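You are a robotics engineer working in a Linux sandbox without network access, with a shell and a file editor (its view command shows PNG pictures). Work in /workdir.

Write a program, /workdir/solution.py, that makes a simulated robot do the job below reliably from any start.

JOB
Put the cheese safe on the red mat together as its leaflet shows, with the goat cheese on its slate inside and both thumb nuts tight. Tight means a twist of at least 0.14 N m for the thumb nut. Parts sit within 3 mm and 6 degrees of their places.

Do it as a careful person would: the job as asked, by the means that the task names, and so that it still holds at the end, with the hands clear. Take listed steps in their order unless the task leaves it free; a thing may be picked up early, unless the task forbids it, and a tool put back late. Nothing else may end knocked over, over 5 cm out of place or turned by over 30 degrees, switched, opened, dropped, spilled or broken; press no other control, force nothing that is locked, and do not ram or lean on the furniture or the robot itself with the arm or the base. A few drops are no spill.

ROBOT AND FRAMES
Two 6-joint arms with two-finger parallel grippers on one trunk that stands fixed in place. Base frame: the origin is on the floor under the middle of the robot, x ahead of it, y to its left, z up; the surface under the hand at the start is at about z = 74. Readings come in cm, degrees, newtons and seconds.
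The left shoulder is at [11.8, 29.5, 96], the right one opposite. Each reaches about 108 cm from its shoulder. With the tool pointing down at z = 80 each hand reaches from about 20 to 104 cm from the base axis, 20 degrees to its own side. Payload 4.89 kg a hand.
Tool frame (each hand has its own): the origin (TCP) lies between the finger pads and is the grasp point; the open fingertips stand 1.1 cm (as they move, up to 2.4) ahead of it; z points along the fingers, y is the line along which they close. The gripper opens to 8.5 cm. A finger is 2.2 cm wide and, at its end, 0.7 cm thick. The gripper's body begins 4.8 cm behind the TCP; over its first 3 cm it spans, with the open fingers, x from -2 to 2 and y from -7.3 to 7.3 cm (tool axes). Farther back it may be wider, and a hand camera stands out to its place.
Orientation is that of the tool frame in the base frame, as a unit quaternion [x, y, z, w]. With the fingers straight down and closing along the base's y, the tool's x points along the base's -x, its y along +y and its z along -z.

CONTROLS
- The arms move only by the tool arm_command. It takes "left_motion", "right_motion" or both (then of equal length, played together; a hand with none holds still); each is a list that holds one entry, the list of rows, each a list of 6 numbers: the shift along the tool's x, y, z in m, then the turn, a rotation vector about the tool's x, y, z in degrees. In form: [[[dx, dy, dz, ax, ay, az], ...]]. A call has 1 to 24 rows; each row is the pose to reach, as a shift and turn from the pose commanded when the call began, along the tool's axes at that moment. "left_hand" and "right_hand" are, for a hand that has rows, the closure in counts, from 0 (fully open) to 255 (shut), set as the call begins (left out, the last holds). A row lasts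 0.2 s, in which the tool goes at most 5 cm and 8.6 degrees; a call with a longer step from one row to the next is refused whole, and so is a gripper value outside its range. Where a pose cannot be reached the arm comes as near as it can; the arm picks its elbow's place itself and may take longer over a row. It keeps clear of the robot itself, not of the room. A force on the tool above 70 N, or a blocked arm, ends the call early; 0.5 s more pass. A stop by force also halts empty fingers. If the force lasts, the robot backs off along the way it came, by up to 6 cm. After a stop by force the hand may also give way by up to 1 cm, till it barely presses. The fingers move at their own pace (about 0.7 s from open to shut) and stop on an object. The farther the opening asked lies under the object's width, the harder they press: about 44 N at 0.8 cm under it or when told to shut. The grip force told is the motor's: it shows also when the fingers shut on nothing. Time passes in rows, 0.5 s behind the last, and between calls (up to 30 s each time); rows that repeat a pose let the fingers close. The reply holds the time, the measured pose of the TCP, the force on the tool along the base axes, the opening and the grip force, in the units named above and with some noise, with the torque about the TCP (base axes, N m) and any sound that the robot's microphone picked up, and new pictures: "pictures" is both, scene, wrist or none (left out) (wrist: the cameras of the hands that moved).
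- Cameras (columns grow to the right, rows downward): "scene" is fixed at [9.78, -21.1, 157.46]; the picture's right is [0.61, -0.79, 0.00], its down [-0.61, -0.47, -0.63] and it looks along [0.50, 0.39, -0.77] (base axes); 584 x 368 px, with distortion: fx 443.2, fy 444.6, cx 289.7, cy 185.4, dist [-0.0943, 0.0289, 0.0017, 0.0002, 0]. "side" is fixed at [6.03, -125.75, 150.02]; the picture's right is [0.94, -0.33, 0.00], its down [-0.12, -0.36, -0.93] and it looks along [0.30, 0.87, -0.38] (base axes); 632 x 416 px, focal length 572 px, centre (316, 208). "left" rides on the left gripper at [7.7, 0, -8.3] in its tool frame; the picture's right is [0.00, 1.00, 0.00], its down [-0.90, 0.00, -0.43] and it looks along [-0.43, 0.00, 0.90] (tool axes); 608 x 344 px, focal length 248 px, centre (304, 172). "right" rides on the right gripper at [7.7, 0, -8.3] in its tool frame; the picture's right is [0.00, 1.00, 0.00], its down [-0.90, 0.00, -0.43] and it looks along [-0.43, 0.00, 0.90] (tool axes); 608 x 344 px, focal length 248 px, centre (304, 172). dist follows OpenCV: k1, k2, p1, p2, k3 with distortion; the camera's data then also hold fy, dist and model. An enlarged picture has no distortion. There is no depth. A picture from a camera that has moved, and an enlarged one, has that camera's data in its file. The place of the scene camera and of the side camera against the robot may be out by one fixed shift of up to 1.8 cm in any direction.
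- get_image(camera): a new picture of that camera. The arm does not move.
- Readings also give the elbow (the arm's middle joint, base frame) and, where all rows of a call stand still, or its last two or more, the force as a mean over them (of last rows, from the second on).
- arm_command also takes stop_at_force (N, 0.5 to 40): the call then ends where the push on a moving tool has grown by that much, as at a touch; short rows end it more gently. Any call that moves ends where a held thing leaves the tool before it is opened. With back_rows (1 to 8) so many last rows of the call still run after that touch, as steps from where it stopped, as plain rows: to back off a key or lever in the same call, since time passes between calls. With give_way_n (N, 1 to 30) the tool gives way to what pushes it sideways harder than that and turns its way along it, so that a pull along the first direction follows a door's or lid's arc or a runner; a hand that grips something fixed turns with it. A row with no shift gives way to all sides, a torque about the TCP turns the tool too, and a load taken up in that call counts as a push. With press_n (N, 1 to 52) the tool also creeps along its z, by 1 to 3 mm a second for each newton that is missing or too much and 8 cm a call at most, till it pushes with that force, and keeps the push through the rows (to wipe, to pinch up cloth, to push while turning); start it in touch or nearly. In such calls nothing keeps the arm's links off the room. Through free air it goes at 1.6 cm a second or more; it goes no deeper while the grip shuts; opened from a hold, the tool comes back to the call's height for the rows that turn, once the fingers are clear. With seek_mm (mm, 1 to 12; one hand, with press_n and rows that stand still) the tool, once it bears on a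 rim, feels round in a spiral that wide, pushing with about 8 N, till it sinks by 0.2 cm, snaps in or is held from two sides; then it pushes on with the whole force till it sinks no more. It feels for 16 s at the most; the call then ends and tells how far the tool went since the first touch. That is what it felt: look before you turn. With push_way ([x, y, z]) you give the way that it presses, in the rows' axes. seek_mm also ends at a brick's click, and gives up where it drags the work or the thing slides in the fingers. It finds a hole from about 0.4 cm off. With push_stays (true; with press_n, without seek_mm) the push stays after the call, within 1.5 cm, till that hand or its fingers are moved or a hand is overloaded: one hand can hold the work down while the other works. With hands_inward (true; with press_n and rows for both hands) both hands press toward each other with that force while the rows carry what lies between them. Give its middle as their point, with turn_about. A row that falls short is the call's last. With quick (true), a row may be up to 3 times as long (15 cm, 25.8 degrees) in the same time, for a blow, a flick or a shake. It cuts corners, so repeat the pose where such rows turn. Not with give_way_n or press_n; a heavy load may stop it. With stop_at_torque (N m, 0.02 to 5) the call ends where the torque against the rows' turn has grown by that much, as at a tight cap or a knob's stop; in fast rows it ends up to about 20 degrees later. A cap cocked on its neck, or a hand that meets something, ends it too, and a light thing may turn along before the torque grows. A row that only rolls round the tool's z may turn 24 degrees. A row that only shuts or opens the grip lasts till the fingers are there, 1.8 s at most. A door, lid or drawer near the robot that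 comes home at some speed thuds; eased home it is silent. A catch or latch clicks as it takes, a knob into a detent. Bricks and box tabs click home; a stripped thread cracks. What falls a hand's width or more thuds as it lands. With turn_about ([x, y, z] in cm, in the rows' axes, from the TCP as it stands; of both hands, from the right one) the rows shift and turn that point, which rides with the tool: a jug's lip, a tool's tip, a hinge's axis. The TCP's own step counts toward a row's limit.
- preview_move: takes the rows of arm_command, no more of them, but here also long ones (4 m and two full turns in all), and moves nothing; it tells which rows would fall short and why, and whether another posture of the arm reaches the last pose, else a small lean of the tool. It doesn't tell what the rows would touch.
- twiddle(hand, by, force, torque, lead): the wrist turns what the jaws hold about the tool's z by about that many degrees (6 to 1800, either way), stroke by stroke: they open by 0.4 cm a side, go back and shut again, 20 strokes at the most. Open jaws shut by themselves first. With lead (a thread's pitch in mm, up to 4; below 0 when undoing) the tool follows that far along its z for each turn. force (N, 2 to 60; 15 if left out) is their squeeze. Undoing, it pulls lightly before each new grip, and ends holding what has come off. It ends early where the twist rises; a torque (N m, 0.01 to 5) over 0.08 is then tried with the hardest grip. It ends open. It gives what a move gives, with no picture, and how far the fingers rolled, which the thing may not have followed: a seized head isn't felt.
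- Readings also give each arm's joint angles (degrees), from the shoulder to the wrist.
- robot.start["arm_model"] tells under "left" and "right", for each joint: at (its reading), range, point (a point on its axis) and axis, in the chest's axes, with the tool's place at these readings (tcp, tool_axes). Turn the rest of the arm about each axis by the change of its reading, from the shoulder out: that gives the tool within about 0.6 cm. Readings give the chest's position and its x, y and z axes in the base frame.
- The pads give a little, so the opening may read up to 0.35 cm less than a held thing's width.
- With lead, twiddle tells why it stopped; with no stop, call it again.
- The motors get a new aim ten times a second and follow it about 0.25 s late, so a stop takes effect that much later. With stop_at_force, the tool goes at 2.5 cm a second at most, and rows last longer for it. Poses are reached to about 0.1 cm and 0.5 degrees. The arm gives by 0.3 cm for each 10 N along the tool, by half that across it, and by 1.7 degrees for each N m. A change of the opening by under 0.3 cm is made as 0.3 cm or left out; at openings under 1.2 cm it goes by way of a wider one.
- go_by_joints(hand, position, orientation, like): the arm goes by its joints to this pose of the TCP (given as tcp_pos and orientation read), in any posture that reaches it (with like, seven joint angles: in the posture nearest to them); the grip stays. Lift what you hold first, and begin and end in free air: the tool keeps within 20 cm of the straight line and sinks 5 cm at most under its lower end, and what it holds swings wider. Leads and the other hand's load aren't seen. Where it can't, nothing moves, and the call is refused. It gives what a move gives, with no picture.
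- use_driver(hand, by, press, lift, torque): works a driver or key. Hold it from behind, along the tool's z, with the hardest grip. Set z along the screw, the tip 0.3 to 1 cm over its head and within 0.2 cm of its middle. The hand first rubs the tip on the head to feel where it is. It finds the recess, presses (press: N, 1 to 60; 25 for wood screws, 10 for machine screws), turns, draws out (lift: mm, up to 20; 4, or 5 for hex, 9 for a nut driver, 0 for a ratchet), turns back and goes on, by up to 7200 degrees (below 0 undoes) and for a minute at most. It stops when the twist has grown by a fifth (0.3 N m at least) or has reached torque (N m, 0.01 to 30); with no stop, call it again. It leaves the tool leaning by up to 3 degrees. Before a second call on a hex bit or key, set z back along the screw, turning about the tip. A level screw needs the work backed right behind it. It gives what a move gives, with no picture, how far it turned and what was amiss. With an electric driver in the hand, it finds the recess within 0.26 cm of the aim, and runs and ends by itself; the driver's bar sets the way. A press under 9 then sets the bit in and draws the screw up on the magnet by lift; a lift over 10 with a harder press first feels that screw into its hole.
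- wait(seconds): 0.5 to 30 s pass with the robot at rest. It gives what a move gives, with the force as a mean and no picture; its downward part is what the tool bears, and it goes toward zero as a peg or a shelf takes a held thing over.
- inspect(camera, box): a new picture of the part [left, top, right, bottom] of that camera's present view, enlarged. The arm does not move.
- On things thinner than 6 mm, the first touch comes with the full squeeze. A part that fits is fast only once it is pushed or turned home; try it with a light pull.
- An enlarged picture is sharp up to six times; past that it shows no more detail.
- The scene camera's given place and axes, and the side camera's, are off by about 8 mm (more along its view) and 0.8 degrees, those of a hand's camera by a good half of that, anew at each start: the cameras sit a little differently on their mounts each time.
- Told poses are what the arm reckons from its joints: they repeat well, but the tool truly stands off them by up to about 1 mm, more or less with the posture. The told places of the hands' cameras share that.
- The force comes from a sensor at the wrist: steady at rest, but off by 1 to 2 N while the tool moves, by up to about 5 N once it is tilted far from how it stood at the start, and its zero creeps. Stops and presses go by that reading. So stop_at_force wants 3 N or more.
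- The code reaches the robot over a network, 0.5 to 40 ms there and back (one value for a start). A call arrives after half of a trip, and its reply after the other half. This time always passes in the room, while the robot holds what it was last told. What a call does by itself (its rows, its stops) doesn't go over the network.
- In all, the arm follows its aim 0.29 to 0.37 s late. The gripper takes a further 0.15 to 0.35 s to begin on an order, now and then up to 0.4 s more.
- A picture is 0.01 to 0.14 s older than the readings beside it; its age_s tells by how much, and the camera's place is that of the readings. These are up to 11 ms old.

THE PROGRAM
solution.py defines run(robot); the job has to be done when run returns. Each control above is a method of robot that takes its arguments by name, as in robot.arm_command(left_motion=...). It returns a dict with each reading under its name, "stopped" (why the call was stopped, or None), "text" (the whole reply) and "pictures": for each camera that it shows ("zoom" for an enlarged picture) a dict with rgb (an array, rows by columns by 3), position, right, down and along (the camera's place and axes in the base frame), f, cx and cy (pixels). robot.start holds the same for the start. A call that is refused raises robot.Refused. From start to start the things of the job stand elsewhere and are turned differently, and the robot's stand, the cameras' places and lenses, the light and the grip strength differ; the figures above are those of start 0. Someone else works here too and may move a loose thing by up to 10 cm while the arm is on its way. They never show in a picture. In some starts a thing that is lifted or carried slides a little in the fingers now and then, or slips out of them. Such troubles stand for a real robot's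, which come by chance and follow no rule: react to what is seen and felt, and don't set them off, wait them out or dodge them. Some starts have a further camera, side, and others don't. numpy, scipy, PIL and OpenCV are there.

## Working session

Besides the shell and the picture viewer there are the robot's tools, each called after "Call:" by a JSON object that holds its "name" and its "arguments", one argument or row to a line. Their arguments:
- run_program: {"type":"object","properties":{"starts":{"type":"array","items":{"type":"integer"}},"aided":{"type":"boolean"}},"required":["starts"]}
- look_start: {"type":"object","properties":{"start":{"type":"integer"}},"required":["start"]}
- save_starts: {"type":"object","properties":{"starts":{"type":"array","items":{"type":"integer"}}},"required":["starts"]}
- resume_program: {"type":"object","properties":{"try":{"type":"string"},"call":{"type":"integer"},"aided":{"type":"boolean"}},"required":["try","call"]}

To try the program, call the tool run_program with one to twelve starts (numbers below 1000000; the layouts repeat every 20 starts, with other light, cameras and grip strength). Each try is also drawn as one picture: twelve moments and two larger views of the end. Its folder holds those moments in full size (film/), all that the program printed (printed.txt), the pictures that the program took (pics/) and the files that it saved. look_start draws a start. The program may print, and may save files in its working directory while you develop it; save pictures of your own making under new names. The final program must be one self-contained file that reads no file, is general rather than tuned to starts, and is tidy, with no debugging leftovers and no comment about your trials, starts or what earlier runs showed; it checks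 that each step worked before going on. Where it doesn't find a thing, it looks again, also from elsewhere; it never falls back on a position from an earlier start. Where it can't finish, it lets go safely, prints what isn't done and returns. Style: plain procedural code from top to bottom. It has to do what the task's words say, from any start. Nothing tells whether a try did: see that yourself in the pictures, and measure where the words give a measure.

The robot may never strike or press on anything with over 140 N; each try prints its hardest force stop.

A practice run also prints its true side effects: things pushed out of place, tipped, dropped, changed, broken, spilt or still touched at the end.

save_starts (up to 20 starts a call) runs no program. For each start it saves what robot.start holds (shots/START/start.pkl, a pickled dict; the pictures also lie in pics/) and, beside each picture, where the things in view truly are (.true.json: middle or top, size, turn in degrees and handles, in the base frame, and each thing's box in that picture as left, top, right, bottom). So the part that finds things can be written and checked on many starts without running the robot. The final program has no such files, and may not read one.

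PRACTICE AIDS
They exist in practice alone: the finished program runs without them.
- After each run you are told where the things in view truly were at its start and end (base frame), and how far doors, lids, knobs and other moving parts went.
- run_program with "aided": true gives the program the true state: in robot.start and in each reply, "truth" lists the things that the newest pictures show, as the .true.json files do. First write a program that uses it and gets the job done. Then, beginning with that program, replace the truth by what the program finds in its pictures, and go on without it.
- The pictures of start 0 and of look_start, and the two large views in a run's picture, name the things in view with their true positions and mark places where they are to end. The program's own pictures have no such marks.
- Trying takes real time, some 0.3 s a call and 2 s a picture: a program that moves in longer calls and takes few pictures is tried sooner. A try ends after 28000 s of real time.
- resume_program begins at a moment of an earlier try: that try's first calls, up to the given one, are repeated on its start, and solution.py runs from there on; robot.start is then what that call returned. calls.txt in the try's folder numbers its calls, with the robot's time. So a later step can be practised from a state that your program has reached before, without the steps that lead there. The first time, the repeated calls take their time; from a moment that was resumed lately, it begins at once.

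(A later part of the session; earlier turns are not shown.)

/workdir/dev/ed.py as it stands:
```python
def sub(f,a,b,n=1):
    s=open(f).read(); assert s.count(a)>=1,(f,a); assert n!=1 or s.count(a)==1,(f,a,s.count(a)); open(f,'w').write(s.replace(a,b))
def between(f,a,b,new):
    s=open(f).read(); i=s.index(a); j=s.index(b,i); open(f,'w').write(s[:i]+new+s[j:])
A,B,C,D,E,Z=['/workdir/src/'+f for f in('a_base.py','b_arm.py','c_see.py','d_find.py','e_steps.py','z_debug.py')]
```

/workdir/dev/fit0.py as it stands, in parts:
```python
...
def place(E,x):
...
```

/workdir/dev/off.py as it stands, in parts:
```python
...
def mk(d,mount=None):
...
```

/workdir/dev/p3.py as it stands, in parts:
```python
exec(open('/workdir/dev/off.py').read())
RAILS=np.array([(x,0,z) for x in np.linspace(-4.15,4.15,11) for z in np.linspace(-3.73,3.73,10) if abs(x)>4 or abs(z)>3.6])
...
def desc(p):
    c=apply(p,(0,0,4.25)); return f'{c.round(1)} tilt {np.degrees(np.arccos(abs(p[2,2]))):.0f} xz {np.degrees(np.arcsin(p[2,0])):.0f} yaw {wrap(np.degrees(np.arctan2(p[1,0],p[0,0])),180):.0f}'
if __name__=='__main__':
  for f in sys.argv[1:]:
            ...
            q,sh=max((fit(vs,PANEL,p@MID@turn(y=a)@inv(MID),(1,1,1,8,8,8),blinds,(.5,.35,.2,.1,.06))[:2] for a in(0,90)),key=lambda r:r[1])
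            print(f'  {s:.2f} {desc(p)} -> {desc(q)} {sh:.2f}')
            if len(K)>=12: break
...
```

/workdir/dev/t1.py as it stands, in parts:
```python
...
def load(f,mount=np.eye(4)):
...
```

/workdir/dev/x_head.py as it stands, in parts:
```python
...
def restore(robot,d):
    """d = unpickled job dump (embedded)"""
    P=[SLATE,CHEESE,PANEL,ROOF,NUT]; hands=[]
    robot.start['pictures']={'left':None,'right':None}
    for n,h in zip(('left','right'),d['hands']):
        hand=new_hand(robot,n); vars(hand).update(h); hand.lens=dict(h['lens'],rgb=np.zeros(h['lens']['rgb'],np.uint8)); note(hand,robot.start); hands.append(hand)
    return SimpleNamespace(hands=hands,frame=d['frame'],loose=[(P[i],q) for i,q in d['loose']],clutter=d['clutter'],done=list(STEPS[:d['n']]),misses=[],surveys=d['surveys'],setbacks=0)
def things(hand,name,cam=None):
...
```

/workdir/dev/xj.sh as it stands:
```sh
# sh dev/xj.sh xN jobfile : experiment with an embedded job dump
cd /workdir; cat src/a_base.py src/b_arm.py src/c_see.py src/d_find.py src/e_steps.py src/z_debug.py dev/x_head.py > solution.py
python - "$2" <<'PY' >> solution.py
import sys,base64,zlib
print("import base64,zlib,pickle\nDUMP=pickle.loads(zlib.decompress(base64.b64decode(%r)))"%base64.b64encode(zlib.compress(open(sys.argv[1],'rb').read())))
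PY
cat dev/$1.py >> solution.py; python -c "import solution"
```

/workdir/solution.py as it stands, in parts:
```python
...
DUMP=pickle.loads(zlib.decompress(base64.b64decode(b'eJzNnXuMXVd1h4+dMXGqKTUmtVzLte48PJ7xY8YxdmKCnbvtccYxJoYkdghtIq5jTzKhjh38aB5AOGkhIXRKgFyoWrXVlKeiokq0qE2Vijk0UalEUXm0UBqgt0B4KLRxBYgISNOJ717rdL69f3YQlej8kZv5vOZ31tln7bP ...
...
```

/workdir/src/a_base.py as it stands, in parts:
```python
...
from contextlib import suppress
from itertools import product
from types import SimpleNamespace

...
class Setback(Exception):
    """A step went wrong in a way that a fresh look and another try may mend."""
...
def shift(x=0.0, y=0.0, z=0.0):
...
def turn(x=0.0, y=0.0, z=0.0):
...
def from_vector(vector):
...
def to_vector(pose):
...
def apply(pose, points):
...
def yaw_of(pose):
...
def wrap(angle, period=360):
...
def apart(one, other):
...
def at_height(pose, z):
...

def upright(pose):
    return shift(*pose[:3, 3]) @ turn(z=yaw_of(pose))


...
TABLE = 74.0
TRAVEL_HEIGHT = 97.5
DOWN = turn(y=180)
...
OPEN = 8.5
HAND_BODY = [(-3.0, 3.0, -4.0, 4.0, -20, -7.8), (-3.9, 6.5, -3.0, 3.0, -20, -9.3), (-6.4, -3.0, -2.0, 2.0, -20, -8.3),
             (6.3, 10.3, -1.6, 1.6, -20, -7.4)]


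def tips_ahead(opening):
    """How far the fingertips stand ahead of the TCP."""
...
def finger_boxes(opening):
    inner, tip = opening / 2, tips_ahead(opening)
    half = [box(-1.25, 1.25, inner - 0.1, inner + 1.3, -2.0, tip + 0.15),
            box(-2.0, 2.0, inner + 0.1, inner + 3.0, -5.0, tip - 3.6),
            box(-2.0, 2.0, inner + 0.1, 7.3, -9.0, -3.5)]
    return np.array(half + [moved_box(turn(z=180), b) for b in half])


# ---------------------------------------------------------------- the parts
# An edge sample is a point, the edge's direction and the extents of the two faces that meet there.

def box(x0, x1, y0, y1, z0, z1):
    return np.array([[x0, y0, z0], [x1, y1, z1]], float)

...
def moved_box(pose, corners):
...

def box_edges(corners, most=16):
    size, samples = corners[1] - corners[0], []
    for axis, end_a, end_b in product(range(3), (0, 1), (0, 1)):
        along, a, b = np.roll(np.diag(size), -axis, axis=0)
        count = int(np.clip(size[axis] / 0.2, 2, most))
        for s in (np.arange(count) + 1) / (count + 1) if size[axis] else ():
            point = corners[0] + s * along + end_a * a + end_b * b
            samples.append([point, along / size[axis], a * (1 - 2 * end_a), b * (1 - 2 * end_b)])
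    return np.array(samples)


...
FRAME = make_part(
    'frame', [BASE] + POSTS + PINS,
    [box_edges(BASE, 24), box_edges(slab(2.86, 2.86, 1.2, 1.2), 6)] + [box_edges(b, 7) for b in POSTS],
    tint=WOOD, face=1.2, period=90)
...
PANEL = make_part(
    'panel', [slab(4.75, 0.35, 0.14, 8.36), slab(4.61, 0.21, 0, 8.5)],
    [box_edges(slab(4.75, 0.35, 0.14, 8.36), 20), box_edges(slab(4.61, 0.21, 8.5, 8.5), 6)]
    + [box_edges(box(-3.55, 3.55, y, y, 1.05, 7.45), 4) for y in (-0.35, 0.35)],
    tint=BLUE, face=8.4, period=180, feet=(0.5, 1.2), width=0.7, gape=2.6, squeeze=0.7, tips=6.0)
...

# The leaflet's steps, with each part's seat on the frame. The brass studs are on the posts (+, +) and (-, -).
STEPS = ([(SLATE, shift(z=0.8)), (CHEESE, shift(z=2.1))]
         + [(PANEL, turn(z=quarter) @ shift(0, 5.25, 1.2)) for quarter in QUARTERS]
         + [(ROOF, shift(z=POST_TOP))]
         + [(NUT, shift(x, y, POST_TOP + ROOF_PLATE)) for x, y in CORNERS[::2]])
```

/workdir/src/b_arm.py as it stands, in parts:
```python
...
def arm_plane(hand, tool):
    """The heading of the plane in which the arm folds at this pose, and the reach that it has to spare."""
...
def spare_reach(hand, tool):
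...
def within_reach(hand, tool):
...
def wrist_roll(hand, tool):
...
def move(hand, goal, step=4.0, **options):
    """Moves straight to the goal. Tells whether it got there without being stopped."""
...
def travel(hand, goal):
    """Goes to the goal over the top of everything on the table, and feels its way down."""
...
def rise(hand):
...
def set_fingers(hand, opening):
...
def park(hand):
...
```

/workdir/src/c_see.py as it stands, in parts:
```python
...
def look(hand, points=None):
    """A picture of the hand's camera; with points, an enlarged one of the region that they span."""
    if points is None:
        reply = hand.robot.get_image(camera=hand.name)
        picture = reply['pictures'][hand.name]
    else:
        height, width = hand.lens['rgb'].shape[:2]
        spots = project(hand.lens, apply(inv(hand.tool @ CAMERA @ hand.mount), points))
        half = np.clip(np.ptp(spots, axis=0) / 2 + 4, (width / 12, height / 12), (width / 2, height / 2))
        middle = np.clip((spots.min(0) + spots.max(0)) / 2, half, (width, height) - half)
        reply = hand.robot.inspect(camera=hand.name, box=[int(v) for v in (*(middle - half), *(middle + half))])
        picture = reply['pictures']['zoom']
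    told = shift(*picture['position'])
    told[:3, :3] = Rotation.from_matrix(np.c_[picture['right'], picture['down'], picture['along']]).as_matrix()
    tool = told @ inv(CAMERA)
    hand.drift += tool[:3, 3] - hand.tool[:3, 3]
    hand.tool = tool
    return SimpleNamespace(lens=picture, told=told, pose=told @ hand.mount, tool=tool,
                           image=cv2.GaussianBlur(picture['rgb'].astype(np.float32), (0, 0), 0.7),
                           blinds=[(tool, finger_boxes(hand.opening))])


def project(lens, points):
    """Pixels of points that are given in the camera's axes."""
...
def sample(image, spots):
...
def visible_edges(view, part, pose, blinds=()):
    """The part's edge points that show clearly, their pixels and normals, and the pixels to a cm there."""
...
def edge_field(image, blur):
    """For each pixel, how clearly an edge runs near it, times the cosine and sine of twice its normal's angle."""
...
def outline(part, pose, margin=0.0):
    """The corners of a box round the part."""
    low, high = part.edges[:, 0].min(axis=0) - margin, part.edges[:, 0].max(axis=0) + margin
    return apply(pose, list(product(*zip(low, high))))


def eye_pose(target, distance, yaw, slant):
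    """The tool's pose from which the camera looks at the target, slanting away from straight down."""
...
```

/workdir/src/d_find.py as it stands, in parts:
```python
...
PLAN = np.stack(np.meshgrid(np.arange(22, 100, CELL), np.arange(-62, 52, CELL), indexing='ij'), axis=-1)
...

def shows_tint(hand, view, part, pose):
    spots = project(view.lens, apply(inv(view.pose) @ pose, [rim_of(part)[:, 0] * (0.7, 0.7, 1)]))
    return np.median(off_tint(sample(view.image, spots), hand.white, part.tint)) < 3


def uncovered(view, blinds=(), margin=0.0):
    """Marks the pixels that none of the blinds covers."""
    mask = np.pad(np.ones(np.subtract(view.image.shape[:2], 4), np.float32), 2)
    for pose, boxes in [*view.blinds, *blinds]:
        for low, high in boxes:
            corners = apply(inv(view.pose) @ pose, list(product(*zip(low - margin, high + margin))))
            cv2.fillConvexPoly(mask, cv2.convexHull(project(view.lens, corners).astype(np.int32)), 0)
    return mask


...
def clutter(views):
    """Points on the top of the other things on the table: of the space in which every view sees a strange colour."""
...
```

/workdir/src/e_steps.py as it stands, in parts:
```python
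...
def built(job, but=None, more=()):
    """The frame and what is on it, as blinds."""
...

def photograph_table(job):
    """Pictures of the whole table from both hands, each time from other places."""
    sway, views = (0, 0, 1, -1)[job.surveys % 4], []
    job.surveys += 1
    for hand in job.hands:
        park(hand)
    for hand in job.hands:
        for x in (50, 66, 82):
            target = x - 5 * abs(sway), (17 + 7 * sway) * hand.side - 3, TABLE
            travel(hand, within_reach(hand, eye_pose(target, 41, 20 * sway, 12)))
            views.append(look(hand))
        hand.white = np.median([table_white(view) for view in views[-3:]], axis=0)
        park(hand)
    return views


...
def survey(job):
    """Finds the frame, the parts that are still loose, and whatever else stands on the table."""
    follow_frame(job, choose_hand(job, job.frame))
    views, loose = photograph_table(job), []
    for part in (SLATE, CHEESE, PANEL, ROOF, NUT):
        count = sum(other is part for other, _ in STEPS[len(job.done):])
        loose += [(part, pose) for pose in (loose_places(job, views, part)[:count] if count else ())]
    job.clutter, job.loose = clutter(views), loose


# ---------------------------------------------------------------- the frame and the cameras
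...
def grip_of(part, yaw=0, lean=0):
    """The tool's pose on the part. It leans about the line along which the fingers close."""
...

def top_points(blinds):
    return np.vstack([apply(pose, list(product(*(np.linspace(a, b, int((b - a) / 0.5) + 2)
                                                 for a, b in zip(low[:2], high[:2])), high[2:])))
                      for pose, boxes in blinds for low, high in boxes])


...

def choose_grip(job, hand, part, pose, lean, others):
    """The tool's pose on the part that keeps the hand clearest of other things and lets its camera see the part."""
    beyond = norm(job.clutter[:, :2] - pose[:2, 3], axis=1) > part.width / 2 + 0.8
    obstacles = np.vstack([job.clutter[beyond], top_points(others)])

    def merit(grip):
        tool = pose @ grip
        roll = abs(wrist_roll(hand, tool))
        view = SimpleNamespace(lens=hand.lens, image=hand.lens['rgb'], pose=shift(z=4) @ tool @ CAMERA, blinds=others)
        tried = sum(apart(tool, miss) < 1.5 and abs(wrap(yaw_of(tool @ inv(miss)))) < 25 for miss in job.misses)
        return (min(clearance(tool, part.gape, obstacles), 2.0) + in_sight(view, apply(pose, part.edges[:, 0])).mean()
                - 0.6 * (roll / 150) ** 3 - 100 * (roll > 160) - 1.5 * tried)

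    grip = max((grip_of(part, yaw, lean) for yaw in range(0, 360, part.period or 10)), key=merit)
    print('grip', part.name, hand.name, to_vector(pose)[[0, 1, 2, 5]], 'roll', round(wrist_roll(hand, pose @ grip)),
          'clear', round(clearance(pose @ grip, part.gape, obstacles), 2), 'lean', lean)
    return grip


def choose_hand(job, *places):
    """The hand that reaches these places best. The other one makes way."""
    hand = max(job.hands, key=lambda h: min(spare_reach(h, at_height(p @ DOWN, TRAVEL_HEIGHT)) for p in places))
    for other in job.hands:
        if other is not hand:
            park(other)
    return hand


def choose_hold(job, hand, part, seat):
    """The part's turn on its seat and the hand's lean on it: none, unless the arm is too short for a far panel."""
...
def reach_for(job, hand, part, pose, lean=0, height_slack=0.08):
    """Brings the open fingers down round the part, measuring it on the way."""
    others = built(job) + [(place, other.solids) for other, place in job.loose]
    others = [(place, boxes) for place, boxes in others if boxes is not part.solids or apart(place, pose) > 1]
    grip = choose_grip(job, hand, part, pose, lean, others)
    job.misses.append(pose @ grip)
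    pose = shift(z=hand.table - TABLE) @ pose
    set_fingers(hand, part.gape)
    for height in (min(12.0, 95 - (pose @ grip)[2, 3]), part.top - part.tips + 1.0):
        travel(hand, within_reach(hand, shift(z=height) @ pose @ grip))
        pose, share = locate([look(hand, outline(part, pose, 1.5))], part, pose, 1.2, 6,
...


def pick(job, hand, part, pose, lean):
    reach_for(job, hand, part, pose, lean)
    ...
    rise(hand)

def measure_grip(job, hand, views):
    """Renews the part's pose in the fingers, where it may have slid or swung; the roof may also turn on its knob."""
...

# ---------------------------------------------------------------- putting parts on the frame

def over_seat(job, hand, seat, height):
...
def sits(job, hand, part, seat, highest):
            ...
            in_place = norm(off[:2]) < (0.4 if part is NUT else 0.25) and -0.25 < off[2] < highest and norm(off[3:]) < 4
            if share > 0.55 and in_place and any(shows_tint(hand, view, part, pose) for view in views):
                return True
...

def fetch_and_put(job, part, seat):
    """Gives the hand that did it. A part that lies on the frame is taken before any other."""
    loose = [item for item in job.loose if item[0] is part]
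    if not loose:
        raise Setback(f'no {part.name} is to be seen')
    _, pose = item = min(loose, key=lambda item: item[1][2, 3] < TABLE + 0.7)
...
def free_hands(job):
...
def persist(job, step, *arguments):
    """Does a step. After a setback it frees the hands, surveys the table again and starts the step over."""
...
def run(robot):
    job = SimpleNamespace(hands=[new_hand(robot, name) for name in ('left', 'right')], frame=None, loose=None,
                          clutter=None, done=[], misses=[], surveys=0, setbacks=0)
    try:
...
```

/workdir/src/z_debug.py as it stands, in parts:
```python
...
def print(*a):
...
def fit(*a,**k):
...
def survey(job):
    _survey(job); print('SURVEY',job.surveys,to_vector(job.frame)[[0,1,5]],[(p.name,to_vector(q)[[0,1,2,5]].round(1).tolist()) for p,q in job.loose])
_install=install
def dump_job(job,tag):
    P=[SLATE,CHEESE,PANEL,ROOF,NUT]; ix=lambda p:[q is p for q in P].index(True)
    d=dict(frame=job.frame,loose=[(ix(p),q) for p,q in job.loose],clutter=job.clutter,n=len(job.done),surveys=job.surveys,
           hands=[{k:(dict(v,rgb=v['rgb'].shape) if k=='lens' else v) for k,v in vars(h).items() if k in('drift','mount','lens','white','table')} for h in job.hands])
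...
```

View /tmp/b.jpg

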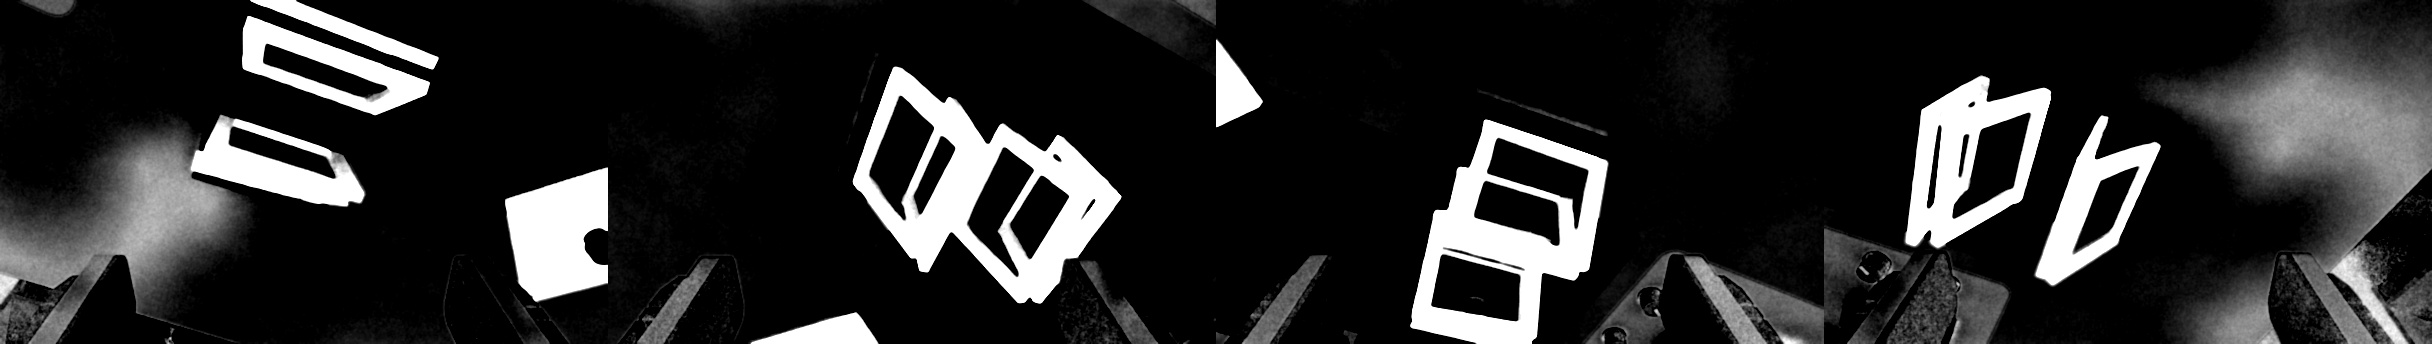

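```bash
cd /workdir; cat > dev/p4.py <<'EOF'
exec(open('/workdir/dev/off.py').read())
MIDDLE = shift(z=4.25)
RAILS = np.array([box(-4.75, 4.75, -0.35, 0.35, z, z + 1.05) for z in (0, 7.45)]
                 + [box(x, x + 1.2, -0.35, 0.35, 0, 8.5) for x in (-4.75, 3.55)])
RING = np.array([(x, 0, z) for x in np.linspace(-4.15, 4.15, 11) for z in np.linspace(-3.73, 3.73, 10)
                 if abs(x) > 4 or abs(z) > 3.6])
ATTITUDES = [turn(z=yaw) @ turn(x=90 - tilt) @ turn(y=spin) for tilt in range(0, 91, 10) for spin in range(0, 180, 10)
             for yaw in np.linspace(0, 360, int(35 * np.sin(np.radians(tilt))) + 2)[1:]]

def blueness(view, white):
    red, _, blue = np.log(np.maximum(view.image, 3) / white).transpose(2, 0, 1)
    return np.float32(np.clip((blue - red - 0.05) / 0.15, 0, 1))

def blue_rings(views, white, centre, blinds):
    """Rough poses of a panel's middle near the centre, by how blue its rails would look in all views."""
    space = centre + 0.5 * np.mgrid[-28:29, -28:29, -20:21].transpose(1, 2, 3, 0)
    total, weight = 0, 0.5
    for view in views:
        spots = project(view.lens, apply(inv(view.pose), space)).reshape(len(space), -1, 2)
        seen = sample(uncovered(view, blinds, 0.1), spots)
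        total, weight = total + seen * sample(blueness(view, white), spots), weight + seen
    blue, found = (total / weight).reshape(space.shape[:3]) ** 3 * (space[..., 2] > TABLE - 0.1), []
    for attitude in ATTITUDES:
        scores = sum(blue[i:i + 33, j:j + 33, k:k + 17] for i, j, k in np.rint(apply(attitude, RING) / 0.5 + 12).astype(int))
        at = np.add(np.unravel_index(scores.argmax(), scores.shape), 12)
        found.append((scores.max(), shift(*space[tuple(at)]) @ attitude))
    return [pose for _, pose in sorted(found, key=lambda item: -item[0])]

def jiggle(views, white, middle, blinds):
    """Tries ever smaller random changes of a panel's rough pose, and keeps those that fit edges and colour best."""
    chance = np.random.default_rng(0)
    layers = [(edge_field(view.image, 1.5) @ (1, 1j), blueness(view, white)) for view in views]
    for size in 0.8 ** np.arange(NIT):
        changes = size * chance.normal(size=(NS, 6)) * (0.4, 0.4, 0.4, 6, 6, 6); changes[0]=0
        turns, scores = Rotation.from_rotvec(changes[:, 3:], degrees=True).as_matrix(), 0
        for view, (field, blue) in zip(views, layers):
            points, _, normals, _ = visible_edges(view, PANEL, middle @ inv(MIDDLE), blinds)
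            moved = np.vstack([RING, points - MIDDLE[:3, 3]]) @ turns.transpose(0, 2, 1) + changes[:, None, :3]
            spots = project(view.lens, apply(inv(view.pose) @ middle, moved)).astype(int)
            at = spots[..., 1].clip(0, blue.shape[0] - 1), spots[..., 0].clip(0, blue.shape[1] - 1)
            scores += (field[at][:, len(RING):] * (normals[:, 0] - 1j * normals[:, 1]) ** 2).real.sum(axis=1) + 2 * blue[at][:, :len(RING)].sum(axis=1)
        middle = middle @ from_vector(changes[np.argsort(-scores)[:5]].mean(axis=0))
    return middle @ inv(MIDDLE)
NIT,NS,NK=10,200,6
def desc(p):
    c=apply(p,(0,0,4.25)); return f'{c.round(1)} tilt {np.degrees(np.arccos(abs(p[2,2]))):.0f} xz {np.degrees(np.arcsin(p[2,0])):.0f} yaw {wrap(np.degrees(np.arctan2(p[1,0],p[0,0])),180):.0f}'
if __name__=='__main__':
  for f in sys.argv[1:]:
    vs,T,white,F,n,target=pickle.load(open(f,'rb')); vs=[mk(d) for d in vs]
    blinds=[(F@s,p.solids) for p,s in [(FRAME,np.eye(4))]+STEPS[:n]]
    print(f,[(t['centre'],t['yaw'],t['tilt']) for t in T if 'gauze' in t['name']])
    for k in range(4):
        t=time.time(); H=blue_rings(vs,white,np.array((target[0],target[1],78.3)),blinds); K=[]
        for p in H:
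            if len(K)<NK and all(abs(apply(inv(q)@p,RING)[:,1]).max()>1 or apart(p,q)>1 for q in K): K.append(p)
        R=[fit(vs,PANEL,jiggle(vs,white,p@turn(y=a),blinds),(1,1,1,8,8,8),blinds,(.2,.1,.06,.06))[:2] for p in K for a in (0,90)]
        q,sh=max(R,key=lambda r:r[1]); print(f'   {desc(q)} {sh:.2f}',np.round([r[1] for r in R],2),round(time.time()-t,1))
        if sh<.5: break
        blinds.append((q,RAILS))
EOF
python dev/p4.py runs/041_start56/circ_*.pkl
```

```text
runs/041_start56/circ_0.pkl [([55.0, 10.3, 78.7], -85.0, 0), ([59.2, 10.7, 78.7], -85.0, 0), ([63.4, 11.1, 78.7], -85.0, 0), ([67.5, 11.5, 78.7], -85.0, 0)]
   [67.4 11.5 78.8] tilt 0 xz 0 yaw -85 0.78 [0.75 0.59 0.78 0.39 0.31 0.34 0.42 0.44 0.75 0.59 0.43 0.41] 3.9
   [63.2 11.1 78.8] tilt 0 xz 0 yaw -85 0.78 [0.76 0.46 0.78 0.58 0.43 0.41 0.45 0.52 0.29 0.26 0.41 0.45] 4.1
   [59.  10.7 78.8] tilt 0 xz -0 yaw -85 0.77 [0.77 0.47 0.76 0.47 0.45 0.52 0.49 0.43 0.75 0.57 0.47 0.39] 4.6
   [54.9 10.3 78.8] tilt 0 xz -0 yaw -85 0.78 [0.78 0.6  0.77 0.39 0.77 0.43 0.34 0.77 0.77 0.36 0.53 0.44] 4.6
runs/041_start56/circ_1.pkl [([55.0, 10.3, 78.7], -85.0, 0), ([59.2, 10.7, 78.7], -85.0, 0), ([65.4, 10.9, 79.3], -83.0, 30), ([68.1, 11.5, 78.7], -85.0, 9)]
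   [65.3 10.9 79.2] tilt 30 xz 3 yaw -84 0.91 [0.89 0.44 0.73 0.44 0.77 0.38 0.43 0.9  0.9  0.55 0.44 0.91] 4.0
   [68.  11.6 78.7] tilt 9 xz 0 yaw -85 0.78 [0.77 0.38 0.78 0.46 0.77 0.37 0.77 0.36 0.77 0.42 0.77 0.4 ] 4.0
   [59.1 10.7 78.8] tilt 0 xz -0 yaw -85 0.77 [0.77 0.38 0.77 0.37 0.77 0.36 0.77 0.42 0.77 0.4  0.77 0.38] 4.5
   [59.2 11.4 81.9] tilt 90 xz 9 yaw 6 0.38 [0.32 0.31 0.34 0.32 0.31 0.38 0.25 0.28 0.29 0.32 0.29 0.3 ] 4.4
runs/041_start56/circ_3.pkl [([57.2, 11.1, 79.1], -85.0, 36), ([59.7, 10.7, 78.7], -85.0, 9), ([65.4, 10.9, 79.2], -83.0, 31), ([68.1, 11.5, 78.7], -85.0, 9)]
   [57.1 11.2 79. ] tilt 36 xz -3 yaw -85 0.86 [0.79 0.44 0.82 0.5  0.86 0.54 0.86 0.54 0.76 0.41 0.76 0.41] 4.1
   [65.3 10.9 79.3] tilt 31 xz -3 yaw -84 0.82 [0.81 0.45 0.82 0.5  0.82 0.47 0.41 0.76 0.81 0.51 0.82 0.45] 4.2
   [59.6 10.8 78.7] tilt 9 xz 0 yaw -85 0.82 [0.82 0.44 0.79 0.46 0.34 0.38 0.43 0.7  0.4  0.37 0.27 0.33] 4.3
   [65.9 11.2 79.1] tilt 87 xz -54 yaw 1 0.66 [0.56 0.44 0.66 0.57 0.31 0.32 0.47 0.46 0.31 0.41 0.26 0.38] 4.4
```

```bash
cd /workdir; cp -r src /workdir/dev/src_039; cat > /tmp/e.py <<'EOF'
exec(open('dev/ed.py').read())
sub(A,"from itertools import product\n","from itertools import permutations, product\n")
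sub(A,"""# The leaflet's steps,""","""# A panel's middle, its four rails, points along them about the middle, and the turns that map it onto itself.
MIDDLE = shift(z=4.25)
RAILS = np.array([box(-4.75, 4.75, -0.35, 0.35, z, z + 1.05) for z in (0, 7.45)]
                 + [box(x, x + 1.2, -0.35, 0.35, 0, 8.5) for x in (-4.75, 3.55)])
RING = np.array([(x, 0, z) for x in np.linspace(-4.15, 4.15, 11) for z in np.linspace(-3.73, 3.73, 10)
                 if abs(x) > 4 or abs(z) > 3.6])
FLIPS = [MIDDLE @ turn(*angles) @ inv(MIDDLE) for angles in 180 * np.eye(4, 3)]

# The leaflet's steps,""")
sub(A,"""def upright(pose):""","""def tilt_of(pose):
    return np.degrees(np.arccos(np.clip(pose[2, 2], -1, 1)))


def upright(pose):""")
sub(A,"""HAND_BODY = [(-3.0, 3.0, -4.0, 4.0, -20, -7.8), (-3.9, 6.5, -3.0, 3.0, -20, -9.3), (-6.4, -3.0, -2.0, 2.0, -20, -8.3),
             (6.3, 10.3, -1.6, 1.6, -20, -7.4)]
""","")
sub(A,"""    return np.array(half + [moved_box(turn(z=180), b) for b in half])
""","""    return np.array(half + [moved_box(turn(z=180), b) for b in half])


def hand_boxes(opening):
    body = [box(-3.0, 3.0, -4.0, 4.0, -20, -7.8), box(-3.9, 6.5, -3.0, 3.0, -20, -9.3),
            box(-6.4, -3.0, -2.0, 2.0, -20, -8.3), box(6.3, 10.3, -1.6, 1.6, -20, -7.4)]
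    return np.vstack([finger_boxes(opening), body])
""")
sub(A,"""def box_edges(""","""def corners_of(low, high):
    return np.array(list(product(*zip(low, high))))


def box_edges(""")
sub(C,"""    return apply(pose, list(product(*zip(low, high))))""","""    return apply(pose, corners_of(low, high))""")
sub(D,"list(product(*zip(low - margin, high + margin)))","corners_of(low - margin, high + margin)")
sub(C,"told=told, pose=told @ hand.mount, tool=tool,","told=told, pose=told @ hand.mount, tool=tool, white=hand.white,")
sub(D,"def shows_tint(hand, view, part, pose):","def shows_tint(view, part, pose):")
sub(D,"sample(view.image, spots), hand.white, part.tint","sample(view.image, spots), view.white, part.tint")
sub(E,"shows_tint(hand, view, part, pose)","shows_tint(view, part, pose)")
open(D,'a').write('''

# ---------------------------------------------------------------- finding panels that lean or lie

def blueness(view):
    red, _, blue = np.log(np.maximum(view.image, 3) / view.white).transpose(2, 0, 1)
    return np.float32(np.clip((blue - red - 0.05) / 0.15, 0, 1))


def blue_space(views, space, blinds):
    """How surely each point of a grid in space looks blue from all sides."""
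    total, weight = 0, 0.5
    for view in views:
        spots = project(view.lens, apply(inv(view.pose), space)).reshape(len(space), -1, 2)
        seen = sample(uncovered(view, blinds, 0.2), spots)
        total, weight = total + seen * sample(blueness(view), spots), weight + seen
    return (total / weight).reshape(space.shape[:3]) ** 3


def blue_spots(views, blinds):
    """The places on the table at which there is most blue."""
    plan = PLAN[::2, ::2]
    space = np.stack([np.dstack([plan, np.full(plan.shape[:2], TABLE + z)]) for z in np.arange(0.5, 14)], axis=2)
    blue = cv2.GaussianBlur(blue_space(views, space, blinds).max(axis=2), (0, 0), 7)
    peaks = zip(*np.nonzero((blue == cv2.dilate(blue, np.ones((15, 15)))) & (blue > 0.01)))
    return [shift(*plan[at], TABLE + 4.5) for at in sorted(peaks, key=lambda at: -blue[at])[:5]]


def blue_rings(views, centre, blinds):
    """A few different rough poses of a panel's middle near the centre, at which its rails would look bluest."""
    space = centre + 0.5 * np.mgrid[-28:29, -28:29, -22:23].transpose(1, 2, 3, 0)
    blue, tries = blue_space(views, space, blinds) * (space[..., 2] > TABLE - 0.1), []
    for tilt, spin in product(range(0, 91, 10), range(0, 180, 10)):
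        for yaw in np.linspace(0, 360, int(35 * np.sin(np.radians(tilt))) + 2)[1:]:
            attitude = turn(z=yaw) @ turn(x=90 - tilt) @ turn(y=spin)
            cells = np.rint(2 * apply(attitude, RING) + 12).astype(int)
            scores = sum(blue[i:i + 33, j:j + 33, k:k + 21] for i, j, k in cells)
            at = np.add(np.unravel_index(scores.argmax(), scores.shape), 12)
            tries.append((scores.max(), shift(*space[tuple(at)]) @ attitude))
    rings = []
    for _, ring in sorted(tries, key=lambda item: -item[0]):
        if len(rings) < 6 and all(abs(apply(inv(other) @ ring, RING)[:, 1]).max() > 1 for other in rings):
            rings.append(ring)
    return rings


def fit_panel(views, middle, blinds):
    """Tries ever smaller changes of a panel's rough pose, by edges and colour, and then fits its edges."""
    chance = np.random.default_rng(0)
    layers = [(edge_field(view.image, 1.5) @ (1, 1j), blueness(view)) for view in views]
    for size in 0.8 ** np.arange(10):
        changes, scores = size * chance.normal(size=(200, 6)) * (0.4, 0.4, 0.4, 6, 6, 6), 0
        turns = Rotation.from_rotvec(changes[:, 3:], degrees=True).as_matrix().transpose(0, 2, 1)
        for view, (field, blue) in zip(views, layers):
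            points, _, normals, _ = visible_edges(view, PANEL, middle @ inv(MIDDLE), blinds)
            moved = np.vstack([RING, apply(inv(MIDDLE), points)]) @ turns + changes[:, None, :3]
            spots = project(view.lens, apply(inv(view.pose) @ middle, moved)).astype(int)
            at = spots[..., 1].clip(0, blue.shape[0] - 1), spots[..., 0].clip(0, blue.shape[1] - 1)
            scores += (field[at][:, len(RING):] * (normals[:, 0] - 1j * normals[:, 1]) ** 2).real.sum(axis=1)
            scores += 2 * blue[at][:, :len(RING)].sum(axis=1)
        middle = middle @ from_vector(changes[np.argsort(-scores)[:5]].mean(axis=0))
    pose, share, matches = fit(views, PANEL, middle @ inv(MIDDLE), (1, 1, 1, 8, 8, 8), blinds, (0.2, 0.1, 0.06, 0.06))
    return pose, share if sum(len(match.points) for match in matches) > 120 else 0.0


def panels_in(views, centre, blinds):
    """The poses of all panels near the centre."""
    found = []
    while len(found) < 4:
        known = blinds + [(pose, RAILS) for pose in found]
        results = [fit_panel(views, ring @ turn(y=spin), known)
                   for ring in blue_rings(views, centre, known) for spin in (0, 90)]
        results = [(pose, share) for pose, share in results if share > 0.62
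                   and all(norm((pose - other) @ MIDDLE[:, 3]) > 1 or abs(pose[:, 1] @ other[:, 1]) < 0.99
                           for other in found)]
        if not results:
            break
        found.append(max(results, key=lambda result: result[1])[0])
        print('  panel', to_vector(found[-1] @ MIDDLE), np.round([share for _, share in results], 2))
    return found
''')
sub(E,"""    job.clutter, job.loose = clutter(views), loose
""","""    job.clutter, job.loose = clutter(views), loose
    job.spots = blue_spots(views, built(job) + loose_blinds(job, but=PANEL))
""")
sub(E,"""def photograph_table(job):""","""def loose_blinds(job, but=None):
    return [(pose, part.solids) for part, pose in job.loose if part is not but]


def photograph_table(job):""")
between(E,"def top_points(","def choose_grip(",'''def points_in(blinds):
    return np.vstack([apply(pose, list(product(*(np.linspace(a, b, int((b - a) / 0.7) + 2) for a, b in zip(*limits)))))
                      for pose, boxes in blinds for limits in boxes])


def clearance(tool, opening, obstacles):
    """The least gap between the obstacles and the hand as it comes in along its axis; below zero if it hits them."""
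    boxes, points = hand_boxes(opening), apply(inv(tool), obstacles)
    points = points[(norm(points[:, :2], axis=1) < 14) & (points[:, 2] < 6), None]
    beside = np.maximum(boxes[:, 0, :2] - points[..., :2], points[..., :2] - boxes[:, 1, :2]).max(axis=2)
    return np.maximum(beside, points[..., 2] - boxes[:, 1, 2]).min(initial=3.0)


def failed_tries(job, tool):
    return sum(apart(tool, miss) < 1.5 and norm(to_vector(inv(miss) @ tool)[3:]) < 25 for miss in job.misses)


''')
sub(E,"top_points(others)","points_in(others)")
sub(E,"""        tried = sum(apart(tool, miss) < 1.5 and abs(wrap(yaw_of(tool @ inv(miss)))) < 25 for miss in job.misses)
""","")
sub(E,"- 1.5 * tried)","- 1.5 * failed_tries(job, tool))")
sub(E,"""    others = built(job) + [(place, other.solids) for other, place in job.loose]
    others = [(place, boxes) for place, boxes in others if boxes is not part.solids or apart(place, pose) > 1]
""","""    others = [(place, boxes) for place, boxes in built(job) + loose_blinds(job)
              if boxes is not part.solids or apart(place, pose) > 1]
""")
between(E,"def pick(","def measure_grip(",'''def close_on(hand, part, grip, width, gape):
    set_fingers(hand, part.width - part.squeeze)
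    if abs(hand.opening - width) > 0.2:
        set_fingers(hand, gape)
        raise Setback(f'the fingers did not close on the {part.name}')
    hand.part, hand.grip = part, inv(grip)
    hand.source = hand.tool @ hand.grip


def fetch(job, part, seat):
    """Picks up a loose part. Gives the hand and the part's seat. One that lies on the frame is taken first."""
    loose = [item for item in job.loose if item[0] is part]
    if not loose:
        raise Setback(f'no {part.name} is to be seen')
    _, pose = item = min(loose, key=lambda item: item[1][2, 3] < TABLE + 0.7)
    job.loose = [other for other in job.loose if other is not item]
    hand = choose_hand(job, pose, job.frame @ seat)
    seat, lean = choose_hold(job, hand, part, seat)
    reach_for(job, hand, part, pose, lean)
    close_on(hand, part, grip_of(part, 0, lean), part.width, part.gape)
    rise(hand)
    return hand, seat


''')
sub(E,"""# ---------------------------------------------------------------- putting parts on the frame
""",'''# ---------------------------------------------------------------- taking up panels that lean or lie

def top_holds(lean):
    """Each hold is the tool's pose on the panel, the width between the fingers and their gape before."""
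    return [(grip_of(PANEL, 0, lean), PANEL.width, gape) for gape in (PANEL.gape, 1.5)]


def side_holds():
    """Holds on a side rail: by its faces, or across it with one fingertip in the window's recess."""
    back = shift(z=-tips_ahead(PANEL.width))
    faces = [(shift(3.65, 0, z) @ turn(y=lean) @ DOWN @ back, PANEL.width, gape)
             for z in (3, 4.25, 5.5) for lean in (45, 55, 70, 90) for gape in (PANEL.gape, 1.4)]
    return faces + [(shift(4.15, 0, z) @ turn(x=-90) @ DOWN @ turn(z=roll) @ back, 1.2, 2.6)
                    for z in (3, 4.25, 5.5) for roll in (-90, 90)]


def look_round(hand, spot, rolls):
    set_fingers(hand, OPEN)
    views, heading = [], arm_plane(hand, spot @ DOWN)[0]
    for roll in rolls:
        travel(hand, within_reach(hand, eye_pose(spot[:3, 3], 31, heading + roll, 32)))
        views.append(look(hand, apply(spot, corners_of((-9, -9, -4.5), (9, 9, 4.5)))))
    return views


def panels_at(job, hand, spot):
    views = look_round(hand, spot, (-135, -45, 45, 135))
    return panels_in(views, spot[:3, 3], built(job) + loose_blinds(job, but=PANEL))


def best_hold(job, hand, panels, holds, blinds):
    """The merit, panel and hold that leave the hand most room and tilt it least."""
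    things = np.vstack([points_in(blinds)] + [job.clutter - (0, 0, z) for z in range(0, 14, 2)])
    things = things[(things[:, 2] > TABLE) & (norm(things[:, :2] - panels[0][:2, 3], axis=1) < 35)]
    choices = []
    for panel in panels:
        others = [points_in([(other, PANEL.solids[:1])]) for other in panels if other is not panel]
        obstacles = np.vstack([things[abs(apply(inv(panel @ MIDDLE), things) / (5.5, 1.2, 5)).max(axis=1) > 1], *others])
        for flip, (grip, width, gape) in product(FLIPS, holds):
            tool = panel @ flip @ grip
            tilt, roll = tilt_of(tool @ DOWN), abs(wrist_roll(hand, tool))
            if tilt < 66 and roll < 160 and spare_reach(hand, tool) > 1:
                way = [tool] + [shift(z=z) @ tool @ shift(z=-3) for z in (2, 5)]
                lowest = min(apply(tool, corners_of(*limits))[:, 2].min() for limits in hand_boxes(gape)[6:])
                room = min(lowest - TABLE - 1.6, *(clearance(pose, gape, obstacles) for pose in way))
                merit = min(room, 0.8) + 0.1 * gape - (tilt / 70) ** 2 - (roll / 300) ** 2 - failed_tries(job, tool)
                choices.append((merit - 0.03 * abs(apply(grip, (0, 0, 2.4))[2] - 4.25), panel @ flip, (grip, width, gape)))
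    best = max(choices, key=lambda choice: choice[0], default=(-np.inf, None, None))
    print('hold', hand.name, len(choices), best[0], *([] if best[1] is None else
          [to_vector(best[1] @ MIDDLE), to_vector(best[2][0] @ DOWN), best[2][1:], tilt_of(best[1] @ best[2][0] @ DOWN)]))
    return best


def take_hold(job, hand, panel, hold):
    if panel is None:
        raise Setback('there is no way to take hold of the panel')
    grip, width, gape = hold
    goal = panel @ grip
    job.misses.append(goal)
    set_fingers(hand, gape)
    travel(hand, within_reach(hand, goal @ shift(z=-6 if goal[2, 3] > TRAVEL_HEIGHT else -3)))
    move(hand, goal @ shift(z=-2.5), 1.0)
    if not move(hand, goal, 0.2, stop_at_force=3.5) and (inv(goal) @ hand.tool)[2, 3] < -0.3:
        move(hand, goal @ shift(z=-3), 0.5)
        raise Setback('the hand met something on its way to the panel')
    close_on(hand, PANEL, grip, width, gape)
    job.misses.pop()


def hand_over(job, giver, taker, lean):
    """The giver holds the panel out by its side rail, on edge, and the taker takes its upper rail."""
    rise(giver)
    travel(giver, shift(50, 0, 101) @ turn(z=-30 * giver.side) @ turn(y=90))
    middle, blinds = giver.tool @ giver.grip @ MIDDLE, [(giver.tool, hand_boxes(giver.opening))]
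    views = look_round(taker, shift(*middle[:3, 3]), np.multiply((30, 80, 130), giver.side))
    panel, share = fit_panel(views, middle, blinds)
    print('held out', to_vector(inv(middle) @ panel @ MIDDLE), share)
    if share < 0.6:
        raise Setback('the panel is askew in the fingers')
    take_hold(job, taker, *best_hold(job, taker, [panel], top_holds(lean), blinds)[1:])
    taker.source = giver.source @ inv(giver.grip) @ inv(giver.tool) @ taker.source
    giver.part = None
    set_fingers(giver, PANEL.gape)
    move(giver, giver.tool @ shift(z=-8), 1.5)
    park(giver)


def fetch_upset_panel(job, seat):
    """Like fetch, for panels that may no longer stand upright in their holder."""
    job.loose = [item for item in job.loose if item[0] is not PANEL]
    blinds = built(job) + loose_blinds(job)
    for spot in job.spots:
        hand = choose_hand(job, spot, job.frame @ seat)
        panels = panels_at(job, hand, spot)
        if not panels:
            continue
        turned, lean = choose_hold(job, hand, PANEL, seat)
        merit, panel, hold = best_hold(job, hand, panels, top_holds(lean), blinds)
        if merit > min(-0.3, best_hold(job, hand, panels, side_holds(), blinds)[0]):
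            take_hold(job, hand, panel, hold)
            rise(hand)
            return hand, turned
        park(hand)
        giver, taker = max(permutations(job.hands), key=lambda pair: min(reach_to(pair[0], spot),
                                                                         reach_to(pair[1], job.frame @ seat)))
        spot = shift(*apply(panels[0] @ MIDDLE, (0, 0, 0))[:2], spot[2, 3])
        panels = panels_at(job, giver, spot) if giver is not hand else panels
        if panels:
            turned, lean = choose_hold(job, taker, PANEL, seat)
            take_hold(job, giver, *best_hold(job, giver, panels, side_holds(), blinds)[1:])
            hand_over(job, giver, taker, lean)
            return taker, turned
    raise Setback('no panel is to be seen')


# ---------------------------------------------------------------- putting parts on the frame
''')
sub(E,'''def choose_hand(job, *places):''','''def reach_to(hand, place):
    return spare_reach(hand, shift(*place[:2, 3], TRAVEL_HEIGHT) @ DOWN)


def choose_hand(job, *places):''')
sub(E,"min(spare_reach(h, at_height(p @ DOWN, TRAVEL_HEIGHT)) for p in places)","min(reach_to(h, place) for place in places)")
between(E,"def fetch_and_put(","    put = {",'''def fetch_and_put(job, part, seat):
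    """Gives the hand that did it."""
    job.upset |= part is PANEL and job.setbacks > 0
    hand, seat = fetch_upset_panel(job, seat) if part is PANEL and job.upset else fetch(job, part, seat)
''')
sub(E,"clutter=None, done=[], misses=[], surveys=0, setbacks=0)","clutter=None, spots=[], upset=False, done=[], misses=[], surveys=0, setbacks=0)")
sub('dev/x_head.py',"misses=[],","misses=[],spots=d.get('spots',[]),upset=d.get('upset',False),")
sub(Z,"d=dict(frame=job.frame,","d=dict(spots=job.spots,upset=job.upset,frame=job.frame,")
sub(Z,"for p,q in job.loose])\n_install","for p,q in job.loose],'spots',[s[:2,3].tolist() for s in job.spots])\n_install")
open(Z,'a').write('''_panels_in=panels_in; _m=[0]
def panels_in(views,centre,blinds):
    _m[0]+=1; r=_panels_in(views,centre,blinds)
    _pk.dump(([{k:x for k,x in vars(v).items() if k!='image'} for v in views],centre,blinds,r),open(f'round{_m[0]}.pkl','wb'))
    print(f'ROUND {_m[0]} t={_now[0]:.0f}',centre,len(r)); return r
''')
EOF
python /tmp/e.py; cat > dev/x13.py <<'EOF'
def run(robot):
    job=restore(robot,DUMP); job.upset=True
    survey(job)
    for part,seat in STEPS[len(job.done):6]:
        persist(job,install,part,seat)
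    free_hands(job)
EOF
sh dev/xj.sh x13 runs/039_start56/job_5_608.5.pkl
```

```text
(no output)
```

Call:
{"name": "resume_program", "arguments": {
  "try": "039_start56",
  "call": 320
}}

```text
start 56: the program crashed; ended at 1841 s after 534 calls; force stops 0; side effects: cs panel0 on the floor; picture: runs/042_start56/film.png
truly, at the start (base frame, cm): cheese safe frame middle [83.7, 1.4, 79.7], turned -2.0 degrees; cheese slate middle [79.1, -19.7, 74.6], turned 36.0 degrees; goat cheese box middle [83.5, -30.0, 75.4], turned -137.0 degrees; gauze panel middle [55.0, 10.3, 78.7], turned -85.0 degrees; gauze panel middle [59.2, 10.7, 78.7], turned -85.0 degrees; gauze panel middle [63.4, 11.1, 78.7], turned -85.0 degrees; gauze panel middle [67.5, 11.5, 78.7], turned -85.0 degrees; cheese safe roof middle [61.9, -17.5, 75.6], turned 48.0 degrees; thumb nut middle [74.4, 13.4, 74.8], turned -3.0 degrees; thumb nut middle [71.4, -2.3, 74.8], turned -89.0 degrees; small valve middle [66.0, 35.0, 77.7], turned -125.0 degrees; grinder spring middle [69.0, -33.5, 75.0], turned -90.0 degrees; grinder body middle [79.0, -38.5, 78.3], turned -90.0 degrees; grinding cone middle [67.0, -40.0, 74.9], turned -90.0 degrees; control knob middle [66.0, 28.7, 74.9], turned -30.0 degrees; small valve middle [72.0, 35.0, 77.7], turned -40.0 degrees
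truly, at the end (base frame, cm): cheese safe frame middle [83.7, 1.3, 79.7], turned -3.0 degrees; cheese slate middle [83.7, 1.4, 75.4], turned 87.0 degrees; goat cheese box middle [83.8, 1.3, 77.5], turned -59.0 degrees; gauze panel middle [53.9, 48.7, 0.3], turned -152.0 degrees; gauze panel middle [84.0, 6.6, 79.4], turned -3.0 degrees; gauze panel middle [83.4, -3.9, 79.4], turned 178.0 degrees; gauze panel middle [88.9, 1.1, 79.4], turned -93.0 degrees; cheese safe roof middle [61.9, -17.5, 75.6], turned 48.0 degrees; thumb nut middle [74.4, 13.4, 74.8], turned -3.0 degrees; thumb nut middle [71.4, -2.3, 74.8], turned -89.0 degrees; small valve middle [66.0, 35.0, 77.7], turned -125.0 degrees; grinding cone middle [67.0, -40.0, 74.9], turned -90.0 degrees; grinding ring middle [67.0, -60.0, 74.9], turned -90.0 degrees
740 SOUND 739.7 thud
740 STOP 739.7 stopped in row 17 (right hand): the held thing left the tool; the commanded pose is now the measured one [50.02, 0.12, 100.97]
740 Setback: the panel slipped out of the fingers
922 SOUND 922.0 thud
922 STOP 922.0 stopped in row 14 (right hand): the held thing left the tool; the commanded pose is now the measured one [49.63, 1.11, 100.83]
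922 Setback: the panel slipped out of the fingers
926 SOUND 926.1 thud
1054 Setback: the right hand was stopped on its way
1215 Setback: the left hand was stopped on its way
1377 Setback: the left hand was stopped on its way
1541 Setback: the left hand was stopped on its way
1675 Setback: the right hand was stopped on its way
1836 Setback: the left hand was stopped on its way
Traceback (most recent call last):
  File "solution.py", line 1332, in run
    persist(job,install,part,seat)
    ~~~~~~~^^^^^^^^^^^^^^^^^^^^^^^
  File "solution.py", line 1236, in persist
    raise Setback('eight tries at one step failed')
<run_path>.Setback: eight tries at one step failed
```

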